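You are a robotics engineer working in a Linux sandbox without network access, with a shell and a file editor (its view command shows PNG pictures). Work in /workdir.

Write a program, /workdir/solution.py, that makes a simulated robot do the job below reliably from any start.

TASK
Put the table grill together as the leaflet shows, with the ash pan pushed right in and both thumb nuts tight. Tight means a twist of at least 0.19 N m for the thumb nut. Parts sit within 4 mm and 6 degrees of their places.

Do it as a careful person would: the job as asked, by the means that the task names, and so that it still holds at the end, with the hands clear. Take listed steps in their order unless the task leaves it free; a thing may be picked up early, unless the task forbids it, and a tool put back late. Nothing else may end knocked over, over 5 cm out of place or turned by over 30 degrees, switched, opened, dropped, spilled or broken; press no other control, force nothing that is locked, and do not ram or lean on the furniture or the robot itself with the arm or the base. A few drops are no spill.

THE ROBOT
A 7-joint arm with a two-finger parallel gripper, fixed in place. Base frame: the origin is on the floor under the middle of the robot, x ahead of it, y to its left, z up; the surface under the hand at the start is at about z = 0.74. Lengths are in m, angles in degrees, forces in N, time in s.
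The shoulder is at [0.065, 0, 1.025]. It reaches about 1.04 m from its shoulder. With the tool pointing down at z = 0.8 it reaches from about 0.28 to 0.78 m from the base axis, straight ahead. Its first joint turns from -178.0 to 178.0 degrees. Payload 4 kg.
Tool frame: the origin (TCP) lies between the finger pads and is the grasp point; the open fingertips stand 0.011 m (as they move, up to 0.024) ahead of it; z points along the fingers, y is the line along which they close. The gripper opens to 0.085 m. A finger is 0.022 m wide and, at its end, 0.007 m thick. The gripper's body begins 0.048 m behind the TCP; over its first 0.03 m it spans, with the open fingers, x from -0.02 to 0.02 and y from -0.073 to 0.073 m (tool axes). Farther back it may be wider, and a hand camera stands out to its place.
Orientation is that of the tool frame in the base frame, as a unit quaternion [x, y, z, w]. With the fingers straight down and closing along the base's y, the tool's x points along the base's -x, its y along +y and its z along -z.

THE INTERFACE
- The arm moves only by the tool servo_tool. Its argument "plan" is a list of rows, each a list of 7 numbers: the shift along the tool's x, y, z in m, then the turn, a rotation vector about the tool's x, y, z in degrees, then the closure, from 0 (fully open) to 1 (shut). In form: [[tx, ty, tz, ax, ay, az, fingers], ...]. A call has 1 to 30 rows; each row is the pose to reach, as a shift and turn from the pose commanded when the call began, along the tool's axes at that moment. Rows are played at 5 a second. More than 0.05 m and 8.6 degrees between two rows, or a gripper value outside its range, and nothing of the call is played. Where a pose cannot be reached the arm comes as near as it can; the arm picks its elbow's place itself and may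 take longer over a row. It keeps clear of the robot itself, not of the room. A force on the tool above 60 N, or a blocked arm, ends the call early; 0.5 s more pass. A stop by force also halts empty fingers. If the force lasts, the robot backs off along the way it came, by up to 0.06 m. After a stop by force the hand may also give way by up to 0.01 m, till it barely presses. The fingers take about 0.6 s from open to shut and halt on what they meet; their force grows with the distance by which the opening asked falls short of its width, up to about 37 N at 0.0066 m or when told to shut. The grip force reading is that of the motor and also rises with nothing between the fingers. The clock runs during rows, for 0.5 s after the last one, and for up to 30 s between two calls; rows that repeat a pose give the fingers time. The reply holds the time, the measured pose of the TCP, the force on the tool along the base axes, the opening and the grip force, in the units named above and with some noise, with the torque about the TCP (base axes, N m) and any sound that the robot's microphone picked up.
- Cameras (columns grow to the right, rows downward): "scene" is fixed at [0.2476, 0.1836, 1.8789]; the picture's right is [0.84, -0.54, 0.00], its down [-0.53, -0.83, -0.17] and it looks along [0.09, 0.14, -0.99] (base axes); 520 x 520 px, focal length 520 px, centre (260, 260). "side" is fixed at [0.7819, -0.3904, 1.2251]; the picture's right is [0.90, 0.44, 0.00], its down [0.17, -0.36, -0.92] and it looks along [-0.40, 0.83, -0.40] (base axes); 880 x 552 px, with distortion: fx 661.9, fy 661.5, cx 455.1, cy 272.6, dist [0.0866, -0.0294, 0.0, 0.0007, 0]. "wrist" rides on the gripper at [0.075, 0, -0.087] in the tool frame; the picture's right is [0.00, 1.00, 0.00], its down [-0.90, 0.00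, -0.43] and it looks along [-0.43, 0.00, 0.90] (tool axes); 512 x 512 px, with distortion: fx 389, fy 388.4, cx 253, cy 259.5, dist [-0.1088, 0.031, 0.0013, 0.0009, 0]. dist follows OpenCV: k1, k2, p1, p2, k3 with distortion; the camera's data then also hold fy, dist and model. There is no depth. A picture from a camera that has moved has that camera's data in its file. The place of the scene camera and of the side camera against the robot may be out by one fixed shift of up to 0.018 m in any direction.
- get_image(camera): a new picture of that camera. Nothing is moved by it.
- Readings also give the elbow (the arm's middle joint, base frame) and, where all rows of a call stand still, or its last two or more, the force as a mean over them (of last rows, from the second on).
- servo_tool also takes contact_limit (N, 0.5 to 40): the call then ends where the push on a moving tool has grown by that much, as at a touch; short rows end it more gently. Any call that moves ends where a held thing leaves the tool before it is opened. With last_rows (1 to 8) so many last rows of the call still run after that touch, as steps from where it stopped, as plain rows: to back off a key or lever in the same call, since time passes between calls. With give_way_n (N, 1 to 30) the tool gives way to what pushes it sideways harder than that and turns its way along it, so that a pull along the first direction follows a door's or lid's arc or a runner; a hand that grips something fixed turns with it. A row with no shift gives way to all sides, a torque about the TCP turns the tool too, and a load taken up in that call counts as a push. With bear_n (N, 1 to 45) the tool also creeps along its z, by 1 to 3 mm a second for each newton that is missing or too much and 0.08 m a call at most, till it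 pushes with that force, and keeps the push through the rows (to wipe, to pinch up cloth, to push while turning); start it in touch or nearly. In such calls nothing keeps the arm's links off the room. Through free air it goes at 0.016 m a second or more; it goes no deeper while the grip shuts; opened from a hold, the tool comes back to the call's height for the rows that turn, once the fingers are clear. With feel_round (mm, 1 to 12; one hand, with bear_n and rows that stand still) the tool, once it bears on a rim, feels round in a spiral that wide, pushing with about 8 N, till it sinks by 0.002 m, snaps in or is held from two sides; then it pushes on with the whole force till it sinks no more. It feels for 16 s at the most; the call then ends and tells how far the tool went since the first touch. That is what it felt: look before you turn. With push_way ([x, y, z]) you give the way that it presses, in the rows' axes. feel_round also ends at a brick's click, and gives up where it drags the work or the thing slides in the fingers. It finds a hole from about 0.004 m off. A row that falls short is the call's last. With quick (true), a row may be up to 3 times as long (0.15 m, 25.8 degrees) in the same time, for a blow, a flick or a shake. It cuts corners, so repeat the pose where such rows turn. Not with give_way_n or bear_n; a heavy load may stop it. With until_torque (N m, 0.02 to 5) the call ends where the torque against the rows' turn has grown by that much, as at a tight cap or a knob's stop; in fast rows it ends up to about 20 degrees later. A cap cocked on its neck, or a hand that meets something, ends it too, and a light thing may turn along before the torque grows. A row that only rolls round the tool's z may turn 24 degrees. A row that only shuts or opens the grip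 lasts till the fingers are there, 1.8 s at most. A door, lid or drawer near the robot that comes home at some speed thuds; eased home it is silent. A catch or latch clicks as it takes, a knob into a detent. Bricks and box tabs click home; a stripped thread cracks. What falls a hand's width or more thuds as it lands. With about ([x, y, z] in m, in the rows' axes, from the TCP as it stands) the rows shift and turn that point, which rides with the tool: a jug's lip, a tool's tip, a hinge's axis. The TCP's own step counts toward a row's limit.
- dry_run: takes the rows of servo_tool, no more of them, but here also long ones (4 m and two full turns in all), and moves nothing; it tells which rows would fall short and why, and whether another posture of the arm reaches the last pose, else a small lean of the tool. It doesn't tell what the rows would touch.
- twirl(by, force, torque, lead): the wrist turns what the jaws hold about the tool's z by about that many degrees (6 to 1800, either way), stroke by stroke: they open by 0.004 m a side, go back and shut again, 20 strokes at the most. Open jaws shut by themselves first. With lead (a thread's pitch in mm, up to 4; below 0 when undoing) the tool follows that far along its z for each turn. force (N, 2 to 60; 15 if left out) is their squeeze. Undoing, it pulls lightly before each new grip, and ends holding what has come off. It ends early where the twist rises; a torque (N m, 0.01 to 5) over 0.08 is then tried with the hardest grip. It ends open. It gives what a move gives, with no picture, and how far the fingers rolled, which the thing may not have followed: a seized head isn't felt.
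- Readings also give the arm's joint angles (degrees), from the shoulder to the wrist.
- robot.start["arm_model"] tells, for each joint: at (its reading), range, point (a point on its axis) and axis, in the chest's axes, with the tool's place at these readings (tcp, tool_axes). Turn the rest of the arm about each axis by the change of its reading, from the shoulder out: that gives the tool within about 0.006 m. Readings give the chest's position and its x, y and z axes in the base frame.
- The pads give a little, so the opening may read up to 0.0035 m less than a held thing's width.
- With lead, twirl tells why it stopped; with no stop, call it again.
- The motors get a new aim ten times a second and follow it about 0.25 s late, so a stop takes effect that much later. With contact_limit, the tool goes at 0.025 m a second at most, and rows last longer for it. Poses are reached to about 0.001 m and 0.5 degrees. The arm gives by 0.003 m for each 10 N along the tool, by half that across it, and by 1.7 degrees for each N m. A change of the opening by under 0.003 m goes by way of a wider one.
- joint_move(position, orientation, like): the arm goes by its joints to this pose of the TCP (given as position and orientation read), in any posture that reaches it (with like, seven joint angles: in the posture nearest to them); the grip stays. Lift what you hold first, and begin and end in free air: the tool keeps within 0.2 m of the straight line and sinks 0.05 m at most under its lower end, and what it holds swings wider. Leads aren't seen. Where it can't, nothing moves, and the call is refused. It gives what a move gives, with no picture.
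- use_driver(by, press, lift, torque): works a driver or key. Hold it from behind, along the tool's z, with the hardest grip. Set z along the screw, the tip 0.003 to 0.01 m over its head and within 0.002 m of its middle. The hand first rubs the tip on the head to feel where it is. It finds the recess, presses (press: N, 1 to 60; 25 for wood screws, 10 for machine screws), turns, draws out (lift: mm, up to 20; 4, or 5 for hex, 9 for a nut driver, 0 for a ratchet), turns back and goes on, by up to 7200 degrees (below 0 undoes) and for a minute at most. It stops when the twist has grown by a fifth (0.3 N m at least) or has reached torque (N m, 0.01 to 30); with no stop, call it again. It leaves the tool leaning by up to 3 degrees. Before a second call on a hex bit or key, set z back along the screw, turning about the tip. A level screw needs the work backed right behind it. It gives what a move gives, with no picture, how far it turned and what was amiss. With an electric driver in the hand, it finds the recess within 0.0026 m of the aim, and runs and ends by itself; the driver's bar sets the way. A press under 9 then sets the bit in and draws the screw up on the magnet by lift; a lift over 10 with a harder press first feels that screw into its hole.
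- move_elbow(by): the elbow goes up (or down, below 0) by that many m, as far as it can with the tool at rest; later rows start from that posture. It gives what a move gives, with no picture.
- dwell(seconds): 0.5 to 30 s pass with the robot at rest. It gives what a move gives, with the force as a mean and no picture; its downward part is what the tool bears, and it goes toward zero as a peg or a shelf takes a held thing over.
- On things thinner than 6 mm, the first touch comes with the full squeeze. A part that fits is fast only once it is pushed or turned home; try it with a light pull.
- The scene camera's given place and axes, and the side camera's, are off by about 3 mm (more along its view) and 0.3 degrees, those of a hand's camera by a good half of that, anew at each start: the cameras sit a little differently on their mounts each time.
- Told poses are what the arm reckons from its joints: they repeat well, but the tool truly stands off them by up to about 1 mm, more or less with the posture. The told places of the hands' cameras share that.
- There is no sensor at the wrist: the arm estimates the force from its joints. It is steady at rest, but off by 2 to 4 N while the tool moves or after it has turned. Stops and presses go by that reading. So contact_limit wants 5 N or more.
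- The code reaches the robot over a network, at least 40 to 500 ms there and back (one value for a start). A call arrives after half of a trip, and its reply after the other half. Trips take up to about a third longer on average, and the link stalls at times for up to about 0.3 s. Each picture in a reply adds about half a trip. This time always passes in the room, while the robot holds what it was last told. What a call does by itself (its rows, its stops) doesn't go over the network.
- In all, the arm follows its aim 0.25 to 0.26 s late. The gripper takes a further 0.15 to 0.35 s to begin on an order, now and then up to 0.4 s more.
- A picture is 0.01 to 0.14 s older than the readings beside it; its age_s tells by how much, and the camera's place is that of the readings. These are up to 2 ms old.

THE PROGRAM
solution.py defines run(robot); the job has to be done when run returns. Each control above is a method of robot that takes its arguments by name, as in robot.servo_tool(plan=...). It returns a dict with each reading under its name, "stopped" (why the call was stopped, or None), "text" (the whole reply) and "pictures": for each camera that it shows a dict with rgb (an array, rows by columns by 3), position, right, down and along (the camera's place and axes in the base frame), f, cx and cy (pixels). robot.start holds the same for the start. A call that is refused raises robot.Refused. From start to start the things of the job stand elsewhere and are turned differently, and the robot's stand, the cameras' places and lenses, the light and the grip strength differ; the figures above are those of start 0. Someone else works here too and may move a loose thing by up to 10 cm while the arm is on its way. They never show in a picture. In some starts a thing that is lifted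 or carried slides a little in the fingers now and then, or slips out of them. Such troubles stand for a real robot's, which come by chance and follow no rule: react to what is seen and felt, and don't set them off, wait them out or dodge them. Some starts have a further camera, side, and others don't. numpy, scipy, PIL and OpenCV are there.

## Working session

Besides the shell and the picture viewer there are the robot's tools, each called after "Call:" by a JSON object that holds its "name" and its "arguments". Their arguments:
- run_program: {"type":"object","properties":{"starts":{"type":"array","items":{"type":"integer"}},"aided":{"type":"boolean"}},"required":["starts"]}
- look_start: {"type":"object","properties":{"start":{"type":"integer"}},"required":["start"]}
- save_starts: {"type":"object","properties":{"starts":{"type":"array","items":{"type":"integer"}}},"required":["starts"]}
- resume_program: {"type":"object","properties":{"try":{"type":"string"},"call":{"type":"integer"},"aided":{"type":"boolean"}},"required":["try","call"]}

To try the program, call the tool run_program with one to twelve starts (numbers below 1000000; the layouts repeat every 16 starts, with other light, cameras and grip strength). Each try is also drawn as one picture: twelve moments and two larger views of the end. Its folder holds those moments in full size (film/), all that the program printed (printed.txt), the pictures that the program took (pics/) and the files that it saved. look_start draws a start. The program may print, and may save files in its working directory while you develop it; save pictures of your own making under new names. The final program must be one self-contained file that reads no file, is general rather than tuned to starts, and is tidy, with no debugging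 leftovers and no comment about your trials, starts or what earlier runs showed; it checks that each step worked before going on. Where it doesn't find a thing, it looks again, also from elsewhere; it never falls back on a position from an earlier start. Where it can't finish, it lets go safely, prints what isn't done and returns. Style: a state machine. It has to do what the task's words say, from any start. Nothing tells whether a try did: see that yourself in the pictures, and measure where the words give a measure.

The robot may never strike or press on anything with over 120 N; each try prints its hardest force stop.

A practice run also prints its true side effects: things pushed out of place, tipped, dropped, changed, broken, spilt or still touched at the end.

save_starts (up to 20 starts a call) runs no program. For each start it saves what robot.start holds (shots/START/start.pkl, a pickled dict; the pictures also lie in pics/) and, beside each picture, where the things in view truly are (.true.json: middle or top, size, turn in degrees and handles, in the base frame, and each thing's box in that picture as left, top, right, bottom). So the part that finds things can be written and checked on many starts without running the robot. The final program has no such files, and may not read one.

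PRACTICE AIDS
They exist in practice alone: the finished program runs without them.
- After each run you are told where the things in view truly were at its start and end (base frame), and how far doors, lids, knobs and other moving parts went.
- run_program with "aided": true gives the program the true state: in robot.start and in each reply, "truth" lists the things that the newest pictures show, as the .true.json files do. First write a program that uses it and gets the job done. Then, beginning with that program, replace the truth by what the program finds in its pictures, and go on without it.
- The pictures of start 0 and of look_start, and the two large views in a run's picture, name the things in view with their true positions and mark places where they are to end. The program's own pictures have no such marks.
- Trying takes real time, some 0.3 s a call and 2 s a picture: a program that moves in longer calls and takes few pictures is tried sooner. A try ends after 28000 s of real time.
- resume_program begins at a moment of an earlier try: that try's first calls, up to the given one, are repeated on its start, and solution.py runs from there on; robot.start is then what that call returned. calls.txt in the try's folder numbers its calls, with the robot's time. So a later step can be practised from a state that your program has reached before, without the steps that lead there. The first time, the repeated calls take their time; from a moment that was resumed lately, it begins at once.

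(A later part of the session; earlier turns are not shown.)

```bash
cd /workdir/dev; wc -l src/*.py; ls; cat build.py
```

```text
    90 src/a_geometry.py
   161 src/b_shapes.py
   212 src/c_vision.py
   134 src/c_vision2.py
    55 src/c_vision3.py
   170 src/d_arm.py
   322 src/e_parts.py
   330 src/f_plan.py
   589 src/g_job.py
  2063 total
build.py
cam.py
cases.py
dbg.py
ed.py
err0.pkl
explib.py
fitbox.py
fitparts.py
lib.py
log0.pkl
log1.pkl
logs.py
meas.py
mkheld.py
mont.py
pfit.py
slides.py
src
src_012
src_014
src_017
src_019
src_020
t.py
t1.py
t10.py
t11.py
t12.py
t13.py
t14.py
t15.py
t16.py
t17.py
t18.py
t19.py
t2.py
t20.py
t21.py
t22.py
t23.py
t24.py
t25.py
t26.py
t27.py
t3.py
t4.py
t5.py
t6.py
t7.py
t8.py
t9.py
tl.sh
tr.sh
trace.txt
tune.py
vbox.pkl
vbox2.pkl
x_debug.py
x_exp.py
x_exp1.py
x_survey.py
z.py
import sys,glob
parts=[open(f).read().strip('\n') for f in sorted(glob.glob('/workdir/dev/src/*.py'))]+[open(f).read() for f in sys.argv[1:]]
open('/workdir/solution.py','w').write('\n\n\n'.join(parts)+'\n')
```

```bash
cd /workdir/dev; cat src/g_job.py
```

```text
# ---------------------------------------------------------------------- the job

SNUG, TIGHT = 0.15, (0.28, 0.22, 0.195)
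PITCH = 1.0 * MM
SWEEPS = [(np.arange(-66, 61, 21), 0.54, 6), (np.arange(-76, 65, 21), 0.56, 16),
          (np.arange(-76, 65, 21), 0.44, 0)]
MOST_TROUBLES, MOST_VISITS, LONGEST_TIME = 6, 90, 3000
FAULTS = Trouble, ArithmeticError, LookupError, TypeError, ValueError, cv2.error


class Job:
    """The state machine: every state is a method that returns the next state."""

    def __init__(self, robot):
        self.robot, self.arm, self.scene, self.optics = robot, Arm(robot), Scene(), Optics()
        self.views = []
        self.tasks = [(kind, index) for kind in STEPS for index in range(len(kind.seats))]
        self.thing = self.grip = self.held = self.place = self.seat = None
        self.choice = self.wanted = self.origin = self.last_checked = None
        self.unchecked = self.tight = False
        self.fits = {}
        self.troubles = self.visits = self.misses = 0
        overview = robot.start["pictures"]["scene"]
        drop = (TABLE - overview["position"][2]) / overview["along"][2]
        self.middle = bearing(np.add(overview["position"], drop * np.array(overview["along"])))

    def run(self):
        state = self.survey
        while state:
            self.visits += 1
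            if self.troubles > MOST_TROUBLES or self.visits > MOST_VISITS or self.arm.time > LONGEST_TIME:
                state = self.give_up
            try:
                state = state()
            except (self.robot.Refused, *FAULTS) as trouble:
                print(f"{state.__name__}: {trouble}")
                self.troubles += 1
                state = None if state == self.give_up else self.recover

    # ---- seeing

    def look(self):
        picture = self.robot.get_image(camera="wrist")["pictures"]["wrist"]
        return View(picture, self.arm.pose, self.arm.width, self.optics)

    def hover(self, point, distance, roll):
        """Aims the camera at a point from above, turned by roll against the arm's line."""
        for lean in range(0, 50, 4):
            outward = turn("z", bearing(point))
            tool = shift(*point) @ outward @ turn("y", -lean) @ pointing_down(roll) @ shift(0.02, 0, -distance)
            if strain(tool) < 0.8:
                break
        self.travel(within_reach(tool))

    def look_from(self, point, distance, roll):
        self.hover(point, distance, roll)
        return self.look()

    def sweep(self, offsets, reach=0.54, lean=6):
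        """Views from high up along an arc round the shoulder."""
        bearings, views = self.middle + offsets, []
        for angle in sorted(bearings, key=lambda a: a * np.sign(bearings.mean() - bearing(self.arm.pose[:3, 3]))):
            self.travel(shift(*(SHOULDER + reach * heading(angle))[:2], TABLE + 0.41)
                        @ turn("z", angle) @ turn("y", -lean) @ pointing_down(90))
            views.append(self.look())
        return views

    def cover(self):
        return moved(self.scene.box.pose, FIRE_BOX.corners)

    def whole_chart(self, cover=()):
        corners = [view.tool[:2, 3] + 0.42 * heading(angle)[:2] for view in self.views for angle in range(0, 360, 90)]
        return Chart(self.views, np.min(corners, 0), np.max(corners, 0), cover)

    def fitted(self, but):
        """The box and what sits in it, as things that may hide another."""
        return placed(other for other in self.scene.others(but) if other.seated)

    def spot(self, thing, views, within=0.06, fallen=False):
        """Finds a thing near its known place, standing or toppled, if fallen also askew; tells whether it is there."""
        is_box = thing.kind is BOX
        chart = Chart(views, thing.pose[:2, 3] - within - 0.12, thing.pose[:2, 3] + within + 0.12,
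                      () if is_box else self.cover())
        others, found = [] if is_box else self.scene.others(thing), []
        for kind in thing.kind.upright.lies:
            fits = find(kind, chart, others, near=(thing.pose, within))
            fits += find_fallen(kind, chart, others, thing.pose[:2, 3], within) if fallen else []
            found += [(merit + 0.1 * (kind is thing.kind), kind, match.pose)
                      for merit, match in fits if merit > LEAST_MERIT - 0.1 * is_box]
        if not found:
            return False
        _, kind, pose = max(found, key=lambda option: option[0])
        if is_box:
            self.move_box_to(pose)
        else:
            thing.found_at(kind, pose @ turn("z", yaw_of(inv(pose) @ thing.pose) if kind.turns < 90 else 0))
            thing.traced = fallen
        return True

    def confirm(self, thing, views):
        """Tells whether a thing still is just where it is thought to be, as far as the views show it."""
        match = Match(thing.shape, thing.pose, views, spread(1.5, 1.5, 0.4, 0.4, 0.4, 1),
                      blockers=placed(self.scene.others(thing)))
        if match.quality > LEAST_QUALITY:
            thing.pose = match.pose
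        return match.quality > LEAST_QUALITY or match.count < 30

    def holding(self):
        return self.held is not None and self.arm.width > max(MM, self.grip.width - 0.005)

    def measure_held(self, view, roll=0.0):
        """Fits the part in the fingers, also if it has slid; tells whether that worked."""
        if not self.holding():
            raise Trouble(f"the {self.thing.kind.name} is not in the fingers")
        pads = shift(z=self.grip.tip - 0.008)
        centred = shift(y=-(self.held @ self.grip.pose @ pads)[1, 3]) @ self.held
        play = 0.1 if self.grip.width < 0.006 else 0.6 + abs(roll) / 3
        match = fit_in_fingers(self.thing.shape, view.tool @ centred, view, view.tool @ pads, play,
                               self.fitted(self.thing))
        if match.quality > LEAST_QUALITY:
            self.held = inv(view.tool) @ match.pose
        self.thing.pose = view.tool @ self.held
        return match.quality > LEAST_QUALITY

    def measure_box(self, view):
        """Fits the box in a view; tells whether it is in its place, as far as the view shows."""
        box = self.scene.box
        match = Match(FIRE_BOX, on_table(*box.pose[:2, 3], yaw_of(box.pose)), [view],
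                      spread(1.5, 1.5, 0.7, 0, 0, 0.3), blockers=placed([self.thing]) + self.fitted(box))
        if match.count > 60 and match.quality > LEAST_QUALITY:
            self.move_box_to(match.pose)
        return match.count <= 60 or match.quality > LEAST_QUALITY

    def move_box_to(self, pose):
        """Takes note of a new pose of the box, with all that is seated in it."""
        change = pose @ inv(self.scene.box.pose)
        for thing in self.scene.things:
            if thing.seated:
                thing.pose = change @ thing.pose

    def measure_seated(self, views):
        """Fits the part at its seat and cocked in it; gives the likeliest fit."""
        thing, seated = self.thing, self.scene.box.pose @ self.seat
        guesses = [seated @ rest for rest in thing.kind.rests]
        guesses.append(shift(*0.01 * self.scene.box.pose[:3, :3] @ unit(thing.kind.entry)) @ seated)
        for way, axis in ((0, "y"), (1, "x")) * (thing.kind is not ASH_PAN):
            half = thing.shape.corners[..., way].max()
            angle = min(10, np.degrees(0.006 / half)) * (1 - 2 * way)
            for sign in (1, -1):
                pivot = shift(*sign * half * np.eye(3)[way])
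                guesses.append(seated @ pivot @ turn(axis, sign * angle) @ inv(pivot))
        tilt = 0.3 if thing.kind is ASH_PAN else 2
        matches = [Match(thing.shape, guess, views, spread(1.5, 1.5, 1.5, tilt, tilt, 1), blockers=self.fitted(thing))
                   for guess in guesses]
        return max(matches, key=lambda match: match.quality + 0.06 * (matches.index(match) < len(thing.kind.rests)))

    # ---- moving

    def travel(self, goal):
        self.arm.raise_elbow()
        carried = self.thing if self.held is not None else None
        legs = self.scene.route(self.arm.pose, self.arm.roll, goal, self.arm.width, carried, self.held)
        self.arm.follow(legs, *((0.04, 7.5) if carried is None else (0.03, 6.0)))

    def close_on(self, tool, grip):
        """Brings the open fingers round a thing and shuts them."""
        arm = self.arm
        arm.go(within_reach(backed_off(tool, 0.05)))
        if not any(arm.feel(tool, 7.0, 0.004) or apart(arm.pose, tool)[0] < 0.002 for _ in range(2)):
            raise Trouble("the fingers met something")
        arm.settle(tool, 0.8 * MM)
        arm.open_to(0)
        if not max(MM, grip.width - 0.004) < arm.width < grip.width + 0.004:
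            raise Trouble("the fingers did not close on the part")

    def lower(self, tool, direction, past=0.0, limit=6.0):
        """Feels its way to a pose, or a little past it; gives how far it stayed short of it."""
        self.arm.feel(shift(*(past * direction)) @ tool, limit, 0.002)
        return (tool[:3, 3] - self.arm.pose[:3, 3]) @ direction

    def let_go(self, opening):
        self.held = None
        self.arm.open_to(opening)
        self.arm.draw_back(backed_off(self.arm.pose, RETREAT))

    def screw(self, place, angle, squeeze, torque):
        """Twirls the nut on and rolls the open hand back at a place; tells whether the twist rose to the torque."""
        arm = self.arm
        stop = arm.note(self.robot.twirl(by=angle, force=squeeze, torque=torque, lead=PITCH / MM))["stopped"]
        arm.closure = closure_for(self.grip.width + 0.009)
        if stop and "torque" not in stop:
            raise Trouble(f"the thumb nut does not turn: {stop}")
        tool = shift(*place) @ pointing_down(bearing(place) + FIRST_ROLL)
        arm.follow([swing(arm.pose, tool, arm.roll, 1.0)], 0.01, 7.5)
        arm.raise_elbow()
        arm.settle(tool, MM)
        return bool(stop)

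    def begin(self, thing, choice, wanted, place=None):
        """Sets out to take a thing with one of a choice of grips, to a seat or else to a spot for a wanted grip."""
        self.thing, self.choice, self.wanted, self.place = thing, choice, wanted, place
        return self.fetch

    def tick_off(self, roll):
        """Counts the part as fitted, and notes from which side that was seen."""
        self.thing.pose, self.thing.seated = self.scene.box.pose @ self.seat, True
        self.last_checked, self.unchecked, self.tight = self.tasks.pop(0), False, False
        if self.last_checked not in self.fits:
            self.troubles = self.visits = 0
        self.fits[self.last_checked] = self.thing, self.grip, self.seat, roll
        return self.choose

    def seated_tool(self, offset):
        """The tool's pose with the held part at an offset (in the box's frame) from its seat."""
        nudge = np.array(self.thing.kind.nudges[self.misses % len(self.thing.kind.nudges)]) * MM
        return self.scene.box.pose @ shift(*(offset + nudge)) @ self.seat @ inv(self.held)

    # ---- states: getting ready

    def survey(self):
        """Looks over the table until the fire box is found."""
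        self.views = []
        for offsets in (SWEEPS[0][0], np.array([-100, -83, 75])):
            self.views += self.sweep(offsets)
            chart = self.whole_chart()
            found = find(BOX, chart, [])
            if found and found[0][0] > LEAST_MERIT - 0.1:
                self.scene.box = Thing(BOX, found[0][1].pose)
                self.scene.box.seated = True
                self.scene.things = [self.scene.box] + [
                    Thing(LEAFLET, level @ LEAFLET_LEAN)
                    for score, level in chart.search(leaflet_stencil(), 1) if score > 0.7]
                return self.calibrate
        raise Trouble("the fire box is not in sight")

    def calibrate(self):
        """Views the box from four sides, to tell its front and to learn the camera's true mount."""
        box = self.scene.box
        close = [self.look_from(moved(box.pose, 0.105 * UP), distance, roll)
                 for distance, roll in ((0.15, 125), (0.09, 45), (0.15, -35), (0.09, -115))]
        views = close + [view for view in self.views if view.sees(box.pose, box.shape.points).mean() > 0.6]
        match = calibrate_mount(FIRE_BOX, box.pose, views)
        turned = Match(FIRE_BOX, match.pose @ turn("z", 180), views, spread(1, 1, 0, 0, 0, 0.5))
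        if turned.quality > match.quality:
            match = calibrate_mount(FIRE_BOX, turned.pose, views)
        if match.quality < 0.5:
            raise Trouble("the fire box does not look as it should")
        box.pose = match.pose
        self.views += close
        return self.take_stock

    def take_stock(self):
        """Finds all the parts, looking again from elsewhere for those that are missing."""
        scene, doubtful = self.scene, []
        for sweep in (None, *SWEEPS[1:]):
            self.views += [self.look_from(point, 0.2, roll) for point in doubtful for roll in (70, -20)]
            self.views += self.sweep(*sweep) if sweep else []
            chart = self.whole_chart(self.cover())
            missing, doubtful = [], []
            for kind in (ASH_PAN, COAL_GRATE, GRILL_HANDLE, THUMB_NUT, FIRE_BRICK, WIND_SHIELD, COOKING_GRID):
                count = len(kind.seats) - len(scene.loose(kind))
                found = find(kind, chart, scene.things, count)[:count] if count else []
                scene.things += [Thing(kind, match.pose) for merit, match in found if merit > LEAST_MERIT]
                doubtful += [match.pose[:3, 3] for merit, match in found if merit <= LEAST_MERIT]
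                missing += [kind.name] * (len(kind.seats) - len(scene.loose(kind)))
            if not missing:
                scene.outline_table(chart)
                self.views = []
                return self.choose
        raise Trouble("not in sight: " + ", ".join(missing))

    def relied_on(self):
        """The loosely sitting part that must be in its seat before the next step, or at the end."""
        if not self.tasks:
            return WIND_SHIELD, 0
        kind, index = self.tasks[0]
        return (GRILL_HANDLE, index) if kind is THUMB_NUT else None

    def choose(self):
        if any(thing.kind.becomes for thing in self.scene.things):
            return self.plan_righting
        if self.relied_on() not in (None, self.last_checked):
            return self.review
        if not self.tasks:
            return self.finish
        return self.arrange if self.tasks[0][0] is ASH_PAN else self.plan_step

    def arrange(self):
        """Makes room for the box to stand where the arm can do every step."""
        self.scene.box_way, self.grip, in_the_way = self.scene.box_plan()
        if not in_the_way:
            return self.slide_box if self.grip else self.plan_step
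        moves = {thing: self.scene.relocation(thing, thing.kind.fitting, thing.kind.grips) for thing in in_the_way}
        stuck = [thing for thing in in_the_way if not moves[thing]]
        if all(thing.burden > 3 for thing in stuck):
            for move in filter(None, moves.values()):
                return self.begin(*move)
        for thing in stuck:
            thing.burden *= 3
        if stuck[0].burden > 100:
            self.thing = stuck[0]
            raise Trouble(f"the {self.thing.kind.name} is in the way and can't be moved")
        return self.arrange

    def slide_box(self):
        """Leads the box over the table by one of its walls."""
        arm, box, grip, way = self.arm, self.scene.box, self.grip, self.scene.box_way
        self.thing, before = box, box.pose
        arm.open_to(grip.opening)
        self.travel(within_reach(backed_off(box.pose @ grip.pose, 0.07)))
        if not self.spot(box, [self.look()], 0.12):
            return self.seek_box
        if apart(before, box.pose)[0] > 0.006:
            return self.arrange
        self.close_on(box.pose @ grip.pose, grip)
        self.scene.slides += 1
        tools = paced(list(raised(box.pose @ inv(level_poses(way[0])) @ level_poses(way) @ grip.pose, 0.003)), 0.025, 12)
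        lag = 0.0
        for tool in tools + tools[-1:] * 2:
            arm.go(tool @ turn("z", lag), 0.008, 2.5)
            lag = arm.twist_in_fingers(grip.width)
            led = arm.pose @ turn("z", -lag) @ inv(grip.pose)
            box.pose = on_table(*led[:2, 3], yaw_of(led))
        arm.go(box.pose @ grip.pose, 0.008, 4.0)
        arm.open_to(grip.opening)
        arm.go(within_reach(raised(arm.pose, 0.1)))
        return self.arrange if self.spot(box, [self.look()], 0.05) else self.seek_box

    def plan_step(self):
        """Picks the part for the next seat; one that can't go straight there is first laid nearer."""
        scene, (kind, index) = self.scene, self.tasks[0]
        parts = scene.loose(kind)
        self.wanted = scene.usable_grips(parts[0], index)
        if not self.wanted:
            self.thing = scene.box
            raise Trouble(f"the hand does not get to the seat of the {kind.name}")
        options = [(pickup[0], part) for part in parts if (pickup := scene.pickup(part, self.wanted))]
        if options:
            return self.begin(min(options, key=lambda option: option[0])[1], self.wanted, self.wanted, index)
        if move := scene.first_move(parts, list(self.wanted)):
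            return self.begin(*move)
        self.thing = parts[0]
        raise Trouble(f"the {kind.name} is out of reach")

    def plan_righting(self):
        """Picks the grip that stands a toppled part up; failing that, it is first laid where this can be done."""
        scene = self.scene
        thing = self.thing = next(thing for thing in scene.things if thing.kind.becomes)
        for pose in thing.twins()[:2]:
            thing.pose = pose
            if move := scene.righting(thing) or scene.first_move([thing], thing.kind.fitting):
                return self.begin(*move)
        raise Trouble(f"the {thing.kind.name} has toppled out of reach")

    # ---- states: fitting a part

    def fetch(self):
        """Looks at the part from close by, takes it and lifts it."""
        arm, thing, kind, before = self.arm, self.thing, self.thing.kind, self.thing.pose
        _, grip, twin, roll = self.scene.pickup(thing, self.choice)
        self.grip, self.origin = grip, None
        arm.open_to(grip.opening)
        self.travel(within_reach(backed_off(twin @ grip.rolled(roll))))
        if not (self.confirm if thing.traced else self.spot)(thing, [self.look()]) or thing.kind is not kind:
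            return self.seek
        tool = thing.pose @ inv(before) @ twin @ grip.rolled(roll)
        distance, angle = apart(before, thing.pose)
        if distance > 0.012 or angle > 10 or strain(tool) > 1:
            return self.choose
        thing.traced, self.last_checked = False, None
        self.scene.failed_grasps.append(tool)
        self.close_on(tool, grip)
        self.scene.failed_grasps.clear()
        self.held, self.origin, self.misses = inv(grip.pose), tool @ inv(grip.rolled(roll)), 0
        step = self.scene.way_out(thing, tool, grip.width)
        if step.any():
            arm.follow([[arm.pose, raised(arm.pose, 0.002), shift(*step + 0.002 * UP) @ arm.pose]], 0.008)
        lifted = within_reach(raised(arm.pose, 0.012))
        arm.follow([[arm.pose, lifted, within_reach(raised(lifted, 0.025))]], 0.012, 3.0)
        measured = self.measure_held(self.look(), roll)
        return self.line_up if measured and self.place is not None else self.set_aside

    def set_aside(self):
        """Sets the held part down at a free spot, a toppled one if possible turned by a quarter."""
        scene, thing, kind, spot = self.scene, self.thing, self.thing.kind, None
        if kind.becomes and self.grip in kind.fitting:
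            spot = scene.righting_spot(thing, self.held, self.grip.opening)
        if spot is None:
            spot = scene.best_spot(thing, self.held, self.grip.opening, self.wanted)
        else:
            righted = kind.righted(self.held)
            thing.kind, self.held, self.grip = kind.becomes, righted, self.grip.reframed(inv(righted) @ self.held)
            self.wanted, self.origin = thing.kind.fitting, spot
        spot = self.origin if spot is None else spot
        self.travel(raised(spot @ inv(self.held), 0.03))
        if self.measure_held(self.look()):
            self.arm.go(raised(spot @ inv(self.held), 0.012))
        self.lower(spot @ inv(self.held), -UP, 0.0015)
        thing.pose = spot
        self.let_go(self.grip.opening)
        return self.choose

    def line_up(self):
        """Carries the part to its seat's entry, and measures it and the box in one picture."""
        arm, scene, thing, kind = self.arm, self.scene, self.thing, self.thing.kind
        cost, self.seat = min(((scene.seating_cost(thing, place, self.held, self.grip.width + LETTING_GO), place)
                               for place in thing.twins(kind.seats[self.place])), key=lambda option: option[0])
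        if cost == np.inf:
            return self.set_aside
        if apart(arm.pose, self.seated_tool(kind.entry))[0] > 0.01:
            self.travel(self.seated_tool(kind.entry))
        for _ in range(3):
            view = self.look()
            if not self.measure_held(view):
                return self.set_aside
            if not self.measure_box(view):
                return self.seek_box
            distance, angle = apart(arm.pose, self.seated_tool(kind.entry))
            arm.settle(self.seated_tool(kind.entry))
            if distance < 0.004 and angle < 2.5:
                break
        return {ASH_PAN: self.slide_in, THUMB_NUT: self.start_nut}.get(kind, self.lower_in)

    def back_out(self):
        """After a miss: back to the entry, to measure again."""
        if not self.arm.feel(self.seated_tool(self.thing.kind.entry), 20.0, 0.005) and self.holding():
            return self.release
        self.misses += 1
        if self.misses >= len(self.thing.kind.nudges):
            self.troubles += 1
            return self.set_aside
        return self.seek_box if self.misses == 2 and self.thing.kind is ASH_PAN else self.line_up

    def slide_in(self):
        """Slides the pan through the slot and pushes it right home."""
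        arm, inward = self.arm, self.scene.box.pose[:3, 1]
        if not arm.feel(self.seated_tool((0, -0.085, 0.003)), 7.0, 0.003):
            return self.back_out
        if self.lower(self.seated_tool((0, -0.008, 0.0015)), inward, 0, 10.0) > 0.01:
            return self.back_out
        if self.lower(self.seated_tool((0, 0, 0.001)), inward, 0.0035, 7.0) > 0.002:
            return self.back_out
        return self.release

    def lower_in(self):
        """Lowers the part to just above its seat, or as near to it as the fingers can go."""
        thing = self.thing
        goal = self.seated_tool(thing.kind.short * UP)
        expected = goal @ self.held
        if self.lower(goal, -UP) > 0.002:
            return self.back_out
        self.measure_held(self.look())
        distance, angle = apart(thing.pose, expected)
        return self.release if distance < 0.004 and angle < 4 else self.back_out

    def start_nut(self):
        """Lowers the nut over the stud's tip, down to the first thread."""
        if not 0.003 < self.lower(self.seated_tool((0, 0, 0)), -UP, 0, 5.0) < 0.0095:
            return self.back_out
        return self.tighten

    def tighten(self):
        """Runs the nut down, two turns at a time, then pulls it as tight as the hardest grip allows."""
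        lowest = self.seated_tool((0, 0, 0))[:3, 3]
        height = self.arm.pose[2, 3] - lowest[2]
        self.held, self.thing.pose, self.unchecked = None, self.scene.box.pose @ self.seat, True
        for turns in range(2, 14, 2):
            place = lowest + max(height - turns * PITCH, 0) * UP
            if self.screw(place, 720, 15, SNUG) and any(self.screw(place, 60, 60, torque) for torque in TIGHT):
                self.tight = True
                return self.release
        raise Trouble("the thumb nut does not come tight")

    def release(self):
        self.thing.pose, self.unchecked = self.scene.box.pose @ self.seat, True
        self.let_go(self.grip.width + (0.012 if self.thing.kind is THUMB_NUT else LETTING_GO))
        return self.inspect

    def inspect(self):
        """Checks that the part sits in its seat; in doubt, also from other sides."""
        thing, box, kind = self.thing, self.scene.box, self.thing.kind
        self.arm.open_to(FULL_OPENING)
        side, views = posture(self.arm.pose)[2], []
        for roll in wrap(side - np.copysign([0, 100, 190], side)):
            if views:
                self.hover(thing.pose[:3, 3] + 0.02 * UP, 0.13, roll)
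            views.append(self.look())
            self.measure_box(views[-1])
            match = self.measure_seated(views)
            errors = [apart(match.pose, box.pose @ self.seat @ rest) for rest in kind.rests]
            standing_out = moved(inv(box.pose), match.pose[:3, 3])[1] - self.seat[1, 3] < -0.002
            if (match.quality > 0.4 and any(distance < 0.004 and angle < 5 for distance, angle in errors)
                    and not (kind is ASH_PAN and standing_out) and (kind is not THUMB_NUT or self.tight)):
                return self.tick_off(roll)
        if match.quality <= 0.4:
            self.unchecked = False
            raise Trouble(f"the {kind.name} is not in its seat")
        thing.pose = match.pose
        return self.retake

    def review(self):
        """Goes back to a part that may have been jolted since it was fitted, to inspect it again."""
        self.tasks.insert(0, self.relied_on())
        self.thing, self.grip, self.seat, roll = self.fits[self.tasks[0]]
        self.thing.seated, self.unchecked, self.place, self.origin = False, True, self.tasks[0][1], None
        self.arm.open_to(FULL_OPENING)
        self.hover(self.thing.pose[:3, 3] + 0.02 * UP, 0.13, roll)
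        return self.inspect

    def retake(self):
        """Takes a part that sits badly in the fingers again, with the tool as it was at the seat."""
        thing, grip = self.thing, self.grip
        self.troubles += 1
        tool = self.scene.box.pose @ self.seat @ grip.pose
        tips = moved(thing.pose @ grip.pose, grip.tip * UP)
        tool = shift(*tips - moved(tool, grip.tip * UP)) @ tool
        if not self.scene.hand_clear(tool, grip.width + LETTING_GO, thing, -MM, True):
            raise Trouble(f"the {thing.kind.name} sits badly and is out of the fingers' reach")
        self.arm.open_to(grip.width + LETTING_GO)
        self.travel(within_reach(backed_off(tool, 0.06)))
        self.close_on(tool, grip)
        self.held, self.unchecked = inv(tool) @ thing.pose, False
        on_thread = thing.kind is THUMB_NUT and apart(thing.pose, self.scene.box.pose @ self.seat)[0] < 0.007
        return self.tighten if on_thread else self.back_out

    # ---- states: when something is amiss

    def seek_box(self):
        """Looks for the box when it is not where it was."""
        box = self.scene.box
        self.arm.draw_back(raised(self.arm.pose, 0.03))
        views = []
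        for roll in (60, -60):
            views.append(self.look_from(moved(box.pose, 0.105 * UP), 0.22, roll))
            if self.spot(box, views, 0.13):
                return self.line_up if self.holding() and self.place is not None else self.choose
        raise Trouble("the fire box is not in sight")

    def seek(self):
        """Looks for a part that is not where it was: round that place, back along its way, all over the table."""
        thing = self.thing
        self.arm.open_to(FULL_OPENING)
        thing.pose = on_table(*thing.pose[:2, 3], yaw_of(thing.pose))
        last = thing.pose[:3, 3]
        back = 0 * UP if self.origin is None else self.origin[:3, 3] - last
        back = unit(back) * min(norm(back), 0.2)
        views = [self.look_from(last + share * back, distance, roll)
                 for share, distance, roll in ((0, 0.27, 70), (0.3, 0.2, 0), (0.6, 0.27, -70))]
        if not self.spot(thing, views, 0.16 + 0.6 * norm(back), fallen=True):
            if not self.spot(thing, views + self.sweep(*SWEEPS[self.troubles % len(SWEEPS)]), 0.6, fallen=True):
                raise Trouble(f"the {thing.kind.name} is not in sight")
            return self.seek
        for other in self.scene.loose():
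            if other is not thing and norm(other.pose[:3, 3] - last) < 0.18 and not self.confirm(other, views):
                self.spot(other, views, 0.08, fallen=True)
        return self.choose

    def recover(self):
        """Keeps what is in the fingers; else opens them, draws back and looks again."""
        arm, self.last_checked = self.arm, None
        if self.scene.table is None:
            arm.draw_back(raised(arm.pose, 0.02))
            return self.survey
        if self.holding():
            arm.draw_back(raised(arm.pose, 0.02))
            return self.set_aside
        if self.held is not None:
            self.thing.pose, self.held = arm.pose @ self.held, None
        if self.grip and arm.width < self.grip.opening - 0.002:
            arm.open_to(self.grip.opening)
        arm.draw_back(backed_off(arm.pose, 0.05))
        if self.thing is None or self.thing.seated:
            return self.seek_box
        return self.inspect if self.unchecked else self.seek

    def finish(self):
        self.arm.draw_back(raised(self.arm.pose, 0.08))
        print("The grill is put together.")

    def give_up(self):
        """Sets down what is held, draws the hand back and tells what is left."""
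        print("Not done: " + (", ".join(kind.name for kind, _ in self.tasks) or "drawing the hand back"))
        if self.holding():
            self.arm.feel(raised(self.arm.pose, TABLE - (self.arm.pose @ self.held)[2, 3] - 0.002), 6.0, 0.004)
        self.let_go(self.grip.opening if self.grip else FULL_OPENING)


def run(robot):
    Job(robot).run()
```

```bash
cd /workdir/dev; (time V=1 timeout 300 python3 t9.py 0) 2>&1 | tail -30; cat x_debug.py
```

```text
16 0 ok 7s  [ pan0 l0 4cm]   r r r n n     ir-16 g
17 0 ok 9s  [rate0 l0 28cm] BOX[ -12  -12 -120] g2   r r r n n     i [grid0 l24 12cm] g
19 0 ok 6s  BOX[ 6  3 30] g0   r r r n n     ir-16 g
18 0 ok 9s  [ndle0 l0 14cm] BOX[  -3  -12 -100] g2   r [rick0 l24 12cm] r r n n     i [grid0 l36 14cm] g
21 0 ok 3s    r rr-8 r n n     i g
20 0 ok 8s  BOX[  -6   -6 -150] g2   r r r n n   [ nut0 l-12 1cm]   [ield0 l0 22cm] i g
22 0 ok 6s  BOX[  3   0 -40] g0   r r r n n     i g
23 0 ok 6s  BOX[ -3  -6 -30] g0   r rr8 r n n   [ nut0 l-24 5cm]   [ield0 l12 9cm] i g
24 0 ok 13s  [ndle0 l0 21cm] BOX[  -6   -3 -140] g2 [ pan0 l0 1cm]   r r r n [ndle0 l-36 7cm] n     i g
25 0 ok 10s  [ndle0 l0 32cm] BOX[ 0 -6 20] g0 [ pan0 l0 3cm]   r [rick0 l24 20cm] r r n n     i g
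26 0 ok 10s  [ndle0 l-24 32cm] BOX[-12  -9 -20] g0   r rr-8 r n n   [ nut0 l-24 7cm]   [ield0 l36 10cm] i g
27 0 ok 14s  [ pan0 l0 3cm] BOX[   6   -9 -130] g0   r r r n n   [ nut0 l-36 8cm]   [ield0 l0 21cm] i [grid0 l36 14cm] g
28 0 ok 6s  BOX[  0   0 -10] g0   r r r n n     ir-8 [grid0 l36 15cm] g
30 0 ok 5s    r r r n n     i g
29 0 ok 7s  BOX[ 0 -3 60] g0   r [rick0 l12 9cm] r r n n   [ nut0 l12 4cm]   i [grid0 l24 15cm] g
31 0 ok 6s  BOX[ 6 -6 20] g0   r r r n n   [ nut0 l-24 4cm]   ir16 g

real	1m6.459s
user	1m44.078s
sys	0m10.147s
import pickle,time,traceback,sys
LONGEST_TIME=1700
_LOG=open('trace.txt','w'); _D=dict(views=[],matches=[],t=0.0,truth=None,job=None,depth=0,state='')
def _w(*a): print('%6.1f'%_D['t'],*a,file=_LOG,flush=True)
_print=print
def print(*a,**k):
    if 'file' in k: return _print(*a,**k)
    _w('PRINT',*a); _print(*[str(x)[:150] for x in a],**k)
np.set_printoptions(precision=2,suppress=True,linewidth=200)
_SH={FIRE_BOX:'box',PAN:'pan',BRICK:'brick',GRATE:'grate',HANDLE:'handle',NUT:'nut',SHIELD:'shield',GRID:'grid'}
_SH.update({FIRE_BRICK.lies[1].shape:'brickend',FIRE_BRICK.lies[2].shape:'brickflat',WIND_SHIELD.lies[1].shape:'shieldflat',THUMB_NUT.lies[1].shape:'nutedge',THUMB_NUT.lies[2].shape:'nutflip',GRILL_HANDLE.lies[1].shape:'handleback',GRILL_HANDLE.lies[2].shape:'handleflip'})
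def _six(P): return untwist(P)*[1e3,1e3,1e3,57.3,57.3,57.3]
class _Robot:
    def __init__(s,r): s.r=r; s.start=r.start; s.Refused=r.Refused; s.n=0
    def __getattr__(s,name):
        def call(**k):
            rep=getattr(s.r,name)(**k); s.n+=1; _D['t']=rep.get('time_s',_D['t'])
            if rep.get('truth'): _D['truth']=rep['truth']
            if name!='get_image':
                kk={a:(len(b) if a=='plan' else b) for a,b in k.items()}
                extra=[l for l in rep['text'].split('\n') if not any(l.startswith(x) for x in ('time_s','position','orientation','wrist_','width','gripper_force','joint angles','elbow','chest','truth'))]
                _w('  #%d'%s.n,name,kk,'p',np.array(rep['position'])*1e3,'F',np.array(rep['wrist_force']),'T%.2f'%rep['wrist_torque'][2],'w%.1f'%(rep['width']*1e3),'g%.0f'%rep['gripper_force'],'q',np.array(rep['joint angles']).round().astype(int)[[2,3,5,6]],'|',(rep['stopped'] or '')[:60 if name=='servo_tool' else 300],' '.join(l for l in extra if not l.startswith(('joints allow','mean force','stopped in row')))[:400])
            return rep
        return call
_NM={'ash pan':'drawer','fire brick':'brick','coal grate':'grate','handle':'handle','thumb nut':'nut','wind shield':'shield','cooking grid':'grid','fire box':'body'}
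def _tr():
    j=_D['job']
    if not(j and j.thing and _D['truth']): return ''
    try:
        L=[t for t in _D['truth'] if 'centre' in t or 'middle' in t]; P=j.thing.pose if j.held is None else j.arm.pose@j.held
        c=moved(P,j.thing.shape.corners.reshape(-1,3)); c=(c.min(0)+c.max(0))/2
        t=min(L,key=lambda t:norm(np.array(t.get('centre',t.get('middle')))-c))
        return 'TRUE '+' '.join(str(v) for k,v in t.items() if k not in('size','box','handles'))[:110]+' mine %s'%(c*1e3).round(1)
    except Exception as e: return repr(e)
_vi=View.__init__
def _view(s,picture,tool,width,err):
    _vi(s,picture,tool,width,err); s.id=len(_D['views'])
    _D['views'].append(dict({k:v for k,v in picture.items() if k!='rgb'},png=cv2.imencode('.png',picture['rgb'])[1],tool=tool,width=width,state=_D['state'],t=_D['t'],truth=_D['truth'],err=err.mount_error.copy(),scene=[(_SH.get(t.shape,'leaflet'),t.pose,t.seated,t is _D['job'].thing) for t in _D['job'].scene.things],origin=_D['job'].origin)); _w('  view',s.id,_tr())
View.__init__=_view
_mi=Match.__init__
def _match(s,shape,guess,views,unsure,about=None,blockers=(),mount_spread=None):
    _mi(s,shape,guess,views,unsure,about,blockers,mount_spread)
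    s.rec=dict(shape=_SH.get(shape),guess=guess,pose=s.pose,views=[v.id for v in views],unsure=unsure,about=about,blockers=[(_SH.get(a),b) for a,b in blockers if a in _SH],quality=s.quality,state=_D['state'],err=views[0].optics.mount_error.copy())
    if not _D['depth']: _note(s)
def _note(s,x=''):
    r=s.rec; _D['matches'].append(r); A=r['about'] if r['about'] is not None and not x else r['guess']
    _w('  match',len(_D['matches'])-1,r['shape'],'v',r['views'],'q%.2f n%d'%(s.quality,s.count),x,'d',_six(inv(A)@s.pose@inv(r['guess'])@A),'at',np.r_[s.pose[:3,3]*1e3,yaw_of(s.pose)])
Match.__init__=_match
_find=find
def find(*a,**k):
    _D['depth']+=1
    try: F=_find(*a,**k)
    finally: _D['depth']-=1
    for merit,m in F[:(a[3] if len(a)>3 else 1)+1]: _note(m,'merit %.2f'%merit)
    return F
_ff=find_fallen
def find_fallen(*a,**k):
    _D['depth']+=1
    try: F=_ff(*a,**k)
    finally: _D['depth']-=1
    for merit,m in sorted(F,key=lambda e:-e[0])[:1]: _note(m,'FALLEN merit %.2f tilt %.0f'%(merit,np.degrees(np.arccos(min(m.pose[2,2],1)))))
    return F
def _wrap(name):
    f=getattr(Job,name)
    def g(self):
        _D['state']=name; _w('STATE',name,self.thing.kind.name if self.thing else '','place',self.place,'grip',(self.grip.lean,round(self.grip.width*1e3)) if self.grip else '')
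        return f(self)
    g.__name__=name; setattr(Job,name,g)
import inspect as _ins
for _n,_f in list(vars(Job).items()):
    if callable(_f) and not _n.startswith('_') and _n not in ('run','look','whole_chart','pickup','cover','holding','fitted','relied_on') and len(_ins.signature(_f).parameters)==1: _wrap(_n)
def run(robot):
    t=time.time(); job=Job(_Robot(robot)); _D['job']=job
    try: job.run()
    except Exception: _w(traceback.format_exc()); _print(traceback.format_exc()[-900:])
    _w('END real %.0f cpu %.0f'%(time.time()-t,time.process_time()),'err',job.optics.mount_error*[1e3,1e3,1e3,57.3,57.3,57.3])
    pickle.dump(dict(views=_D['views'],matches=_D['matches'],things=[(t.kind.name,t.pose,t.seated) for t in job.scene.things]),open('dbg.pkl','wb'))
```

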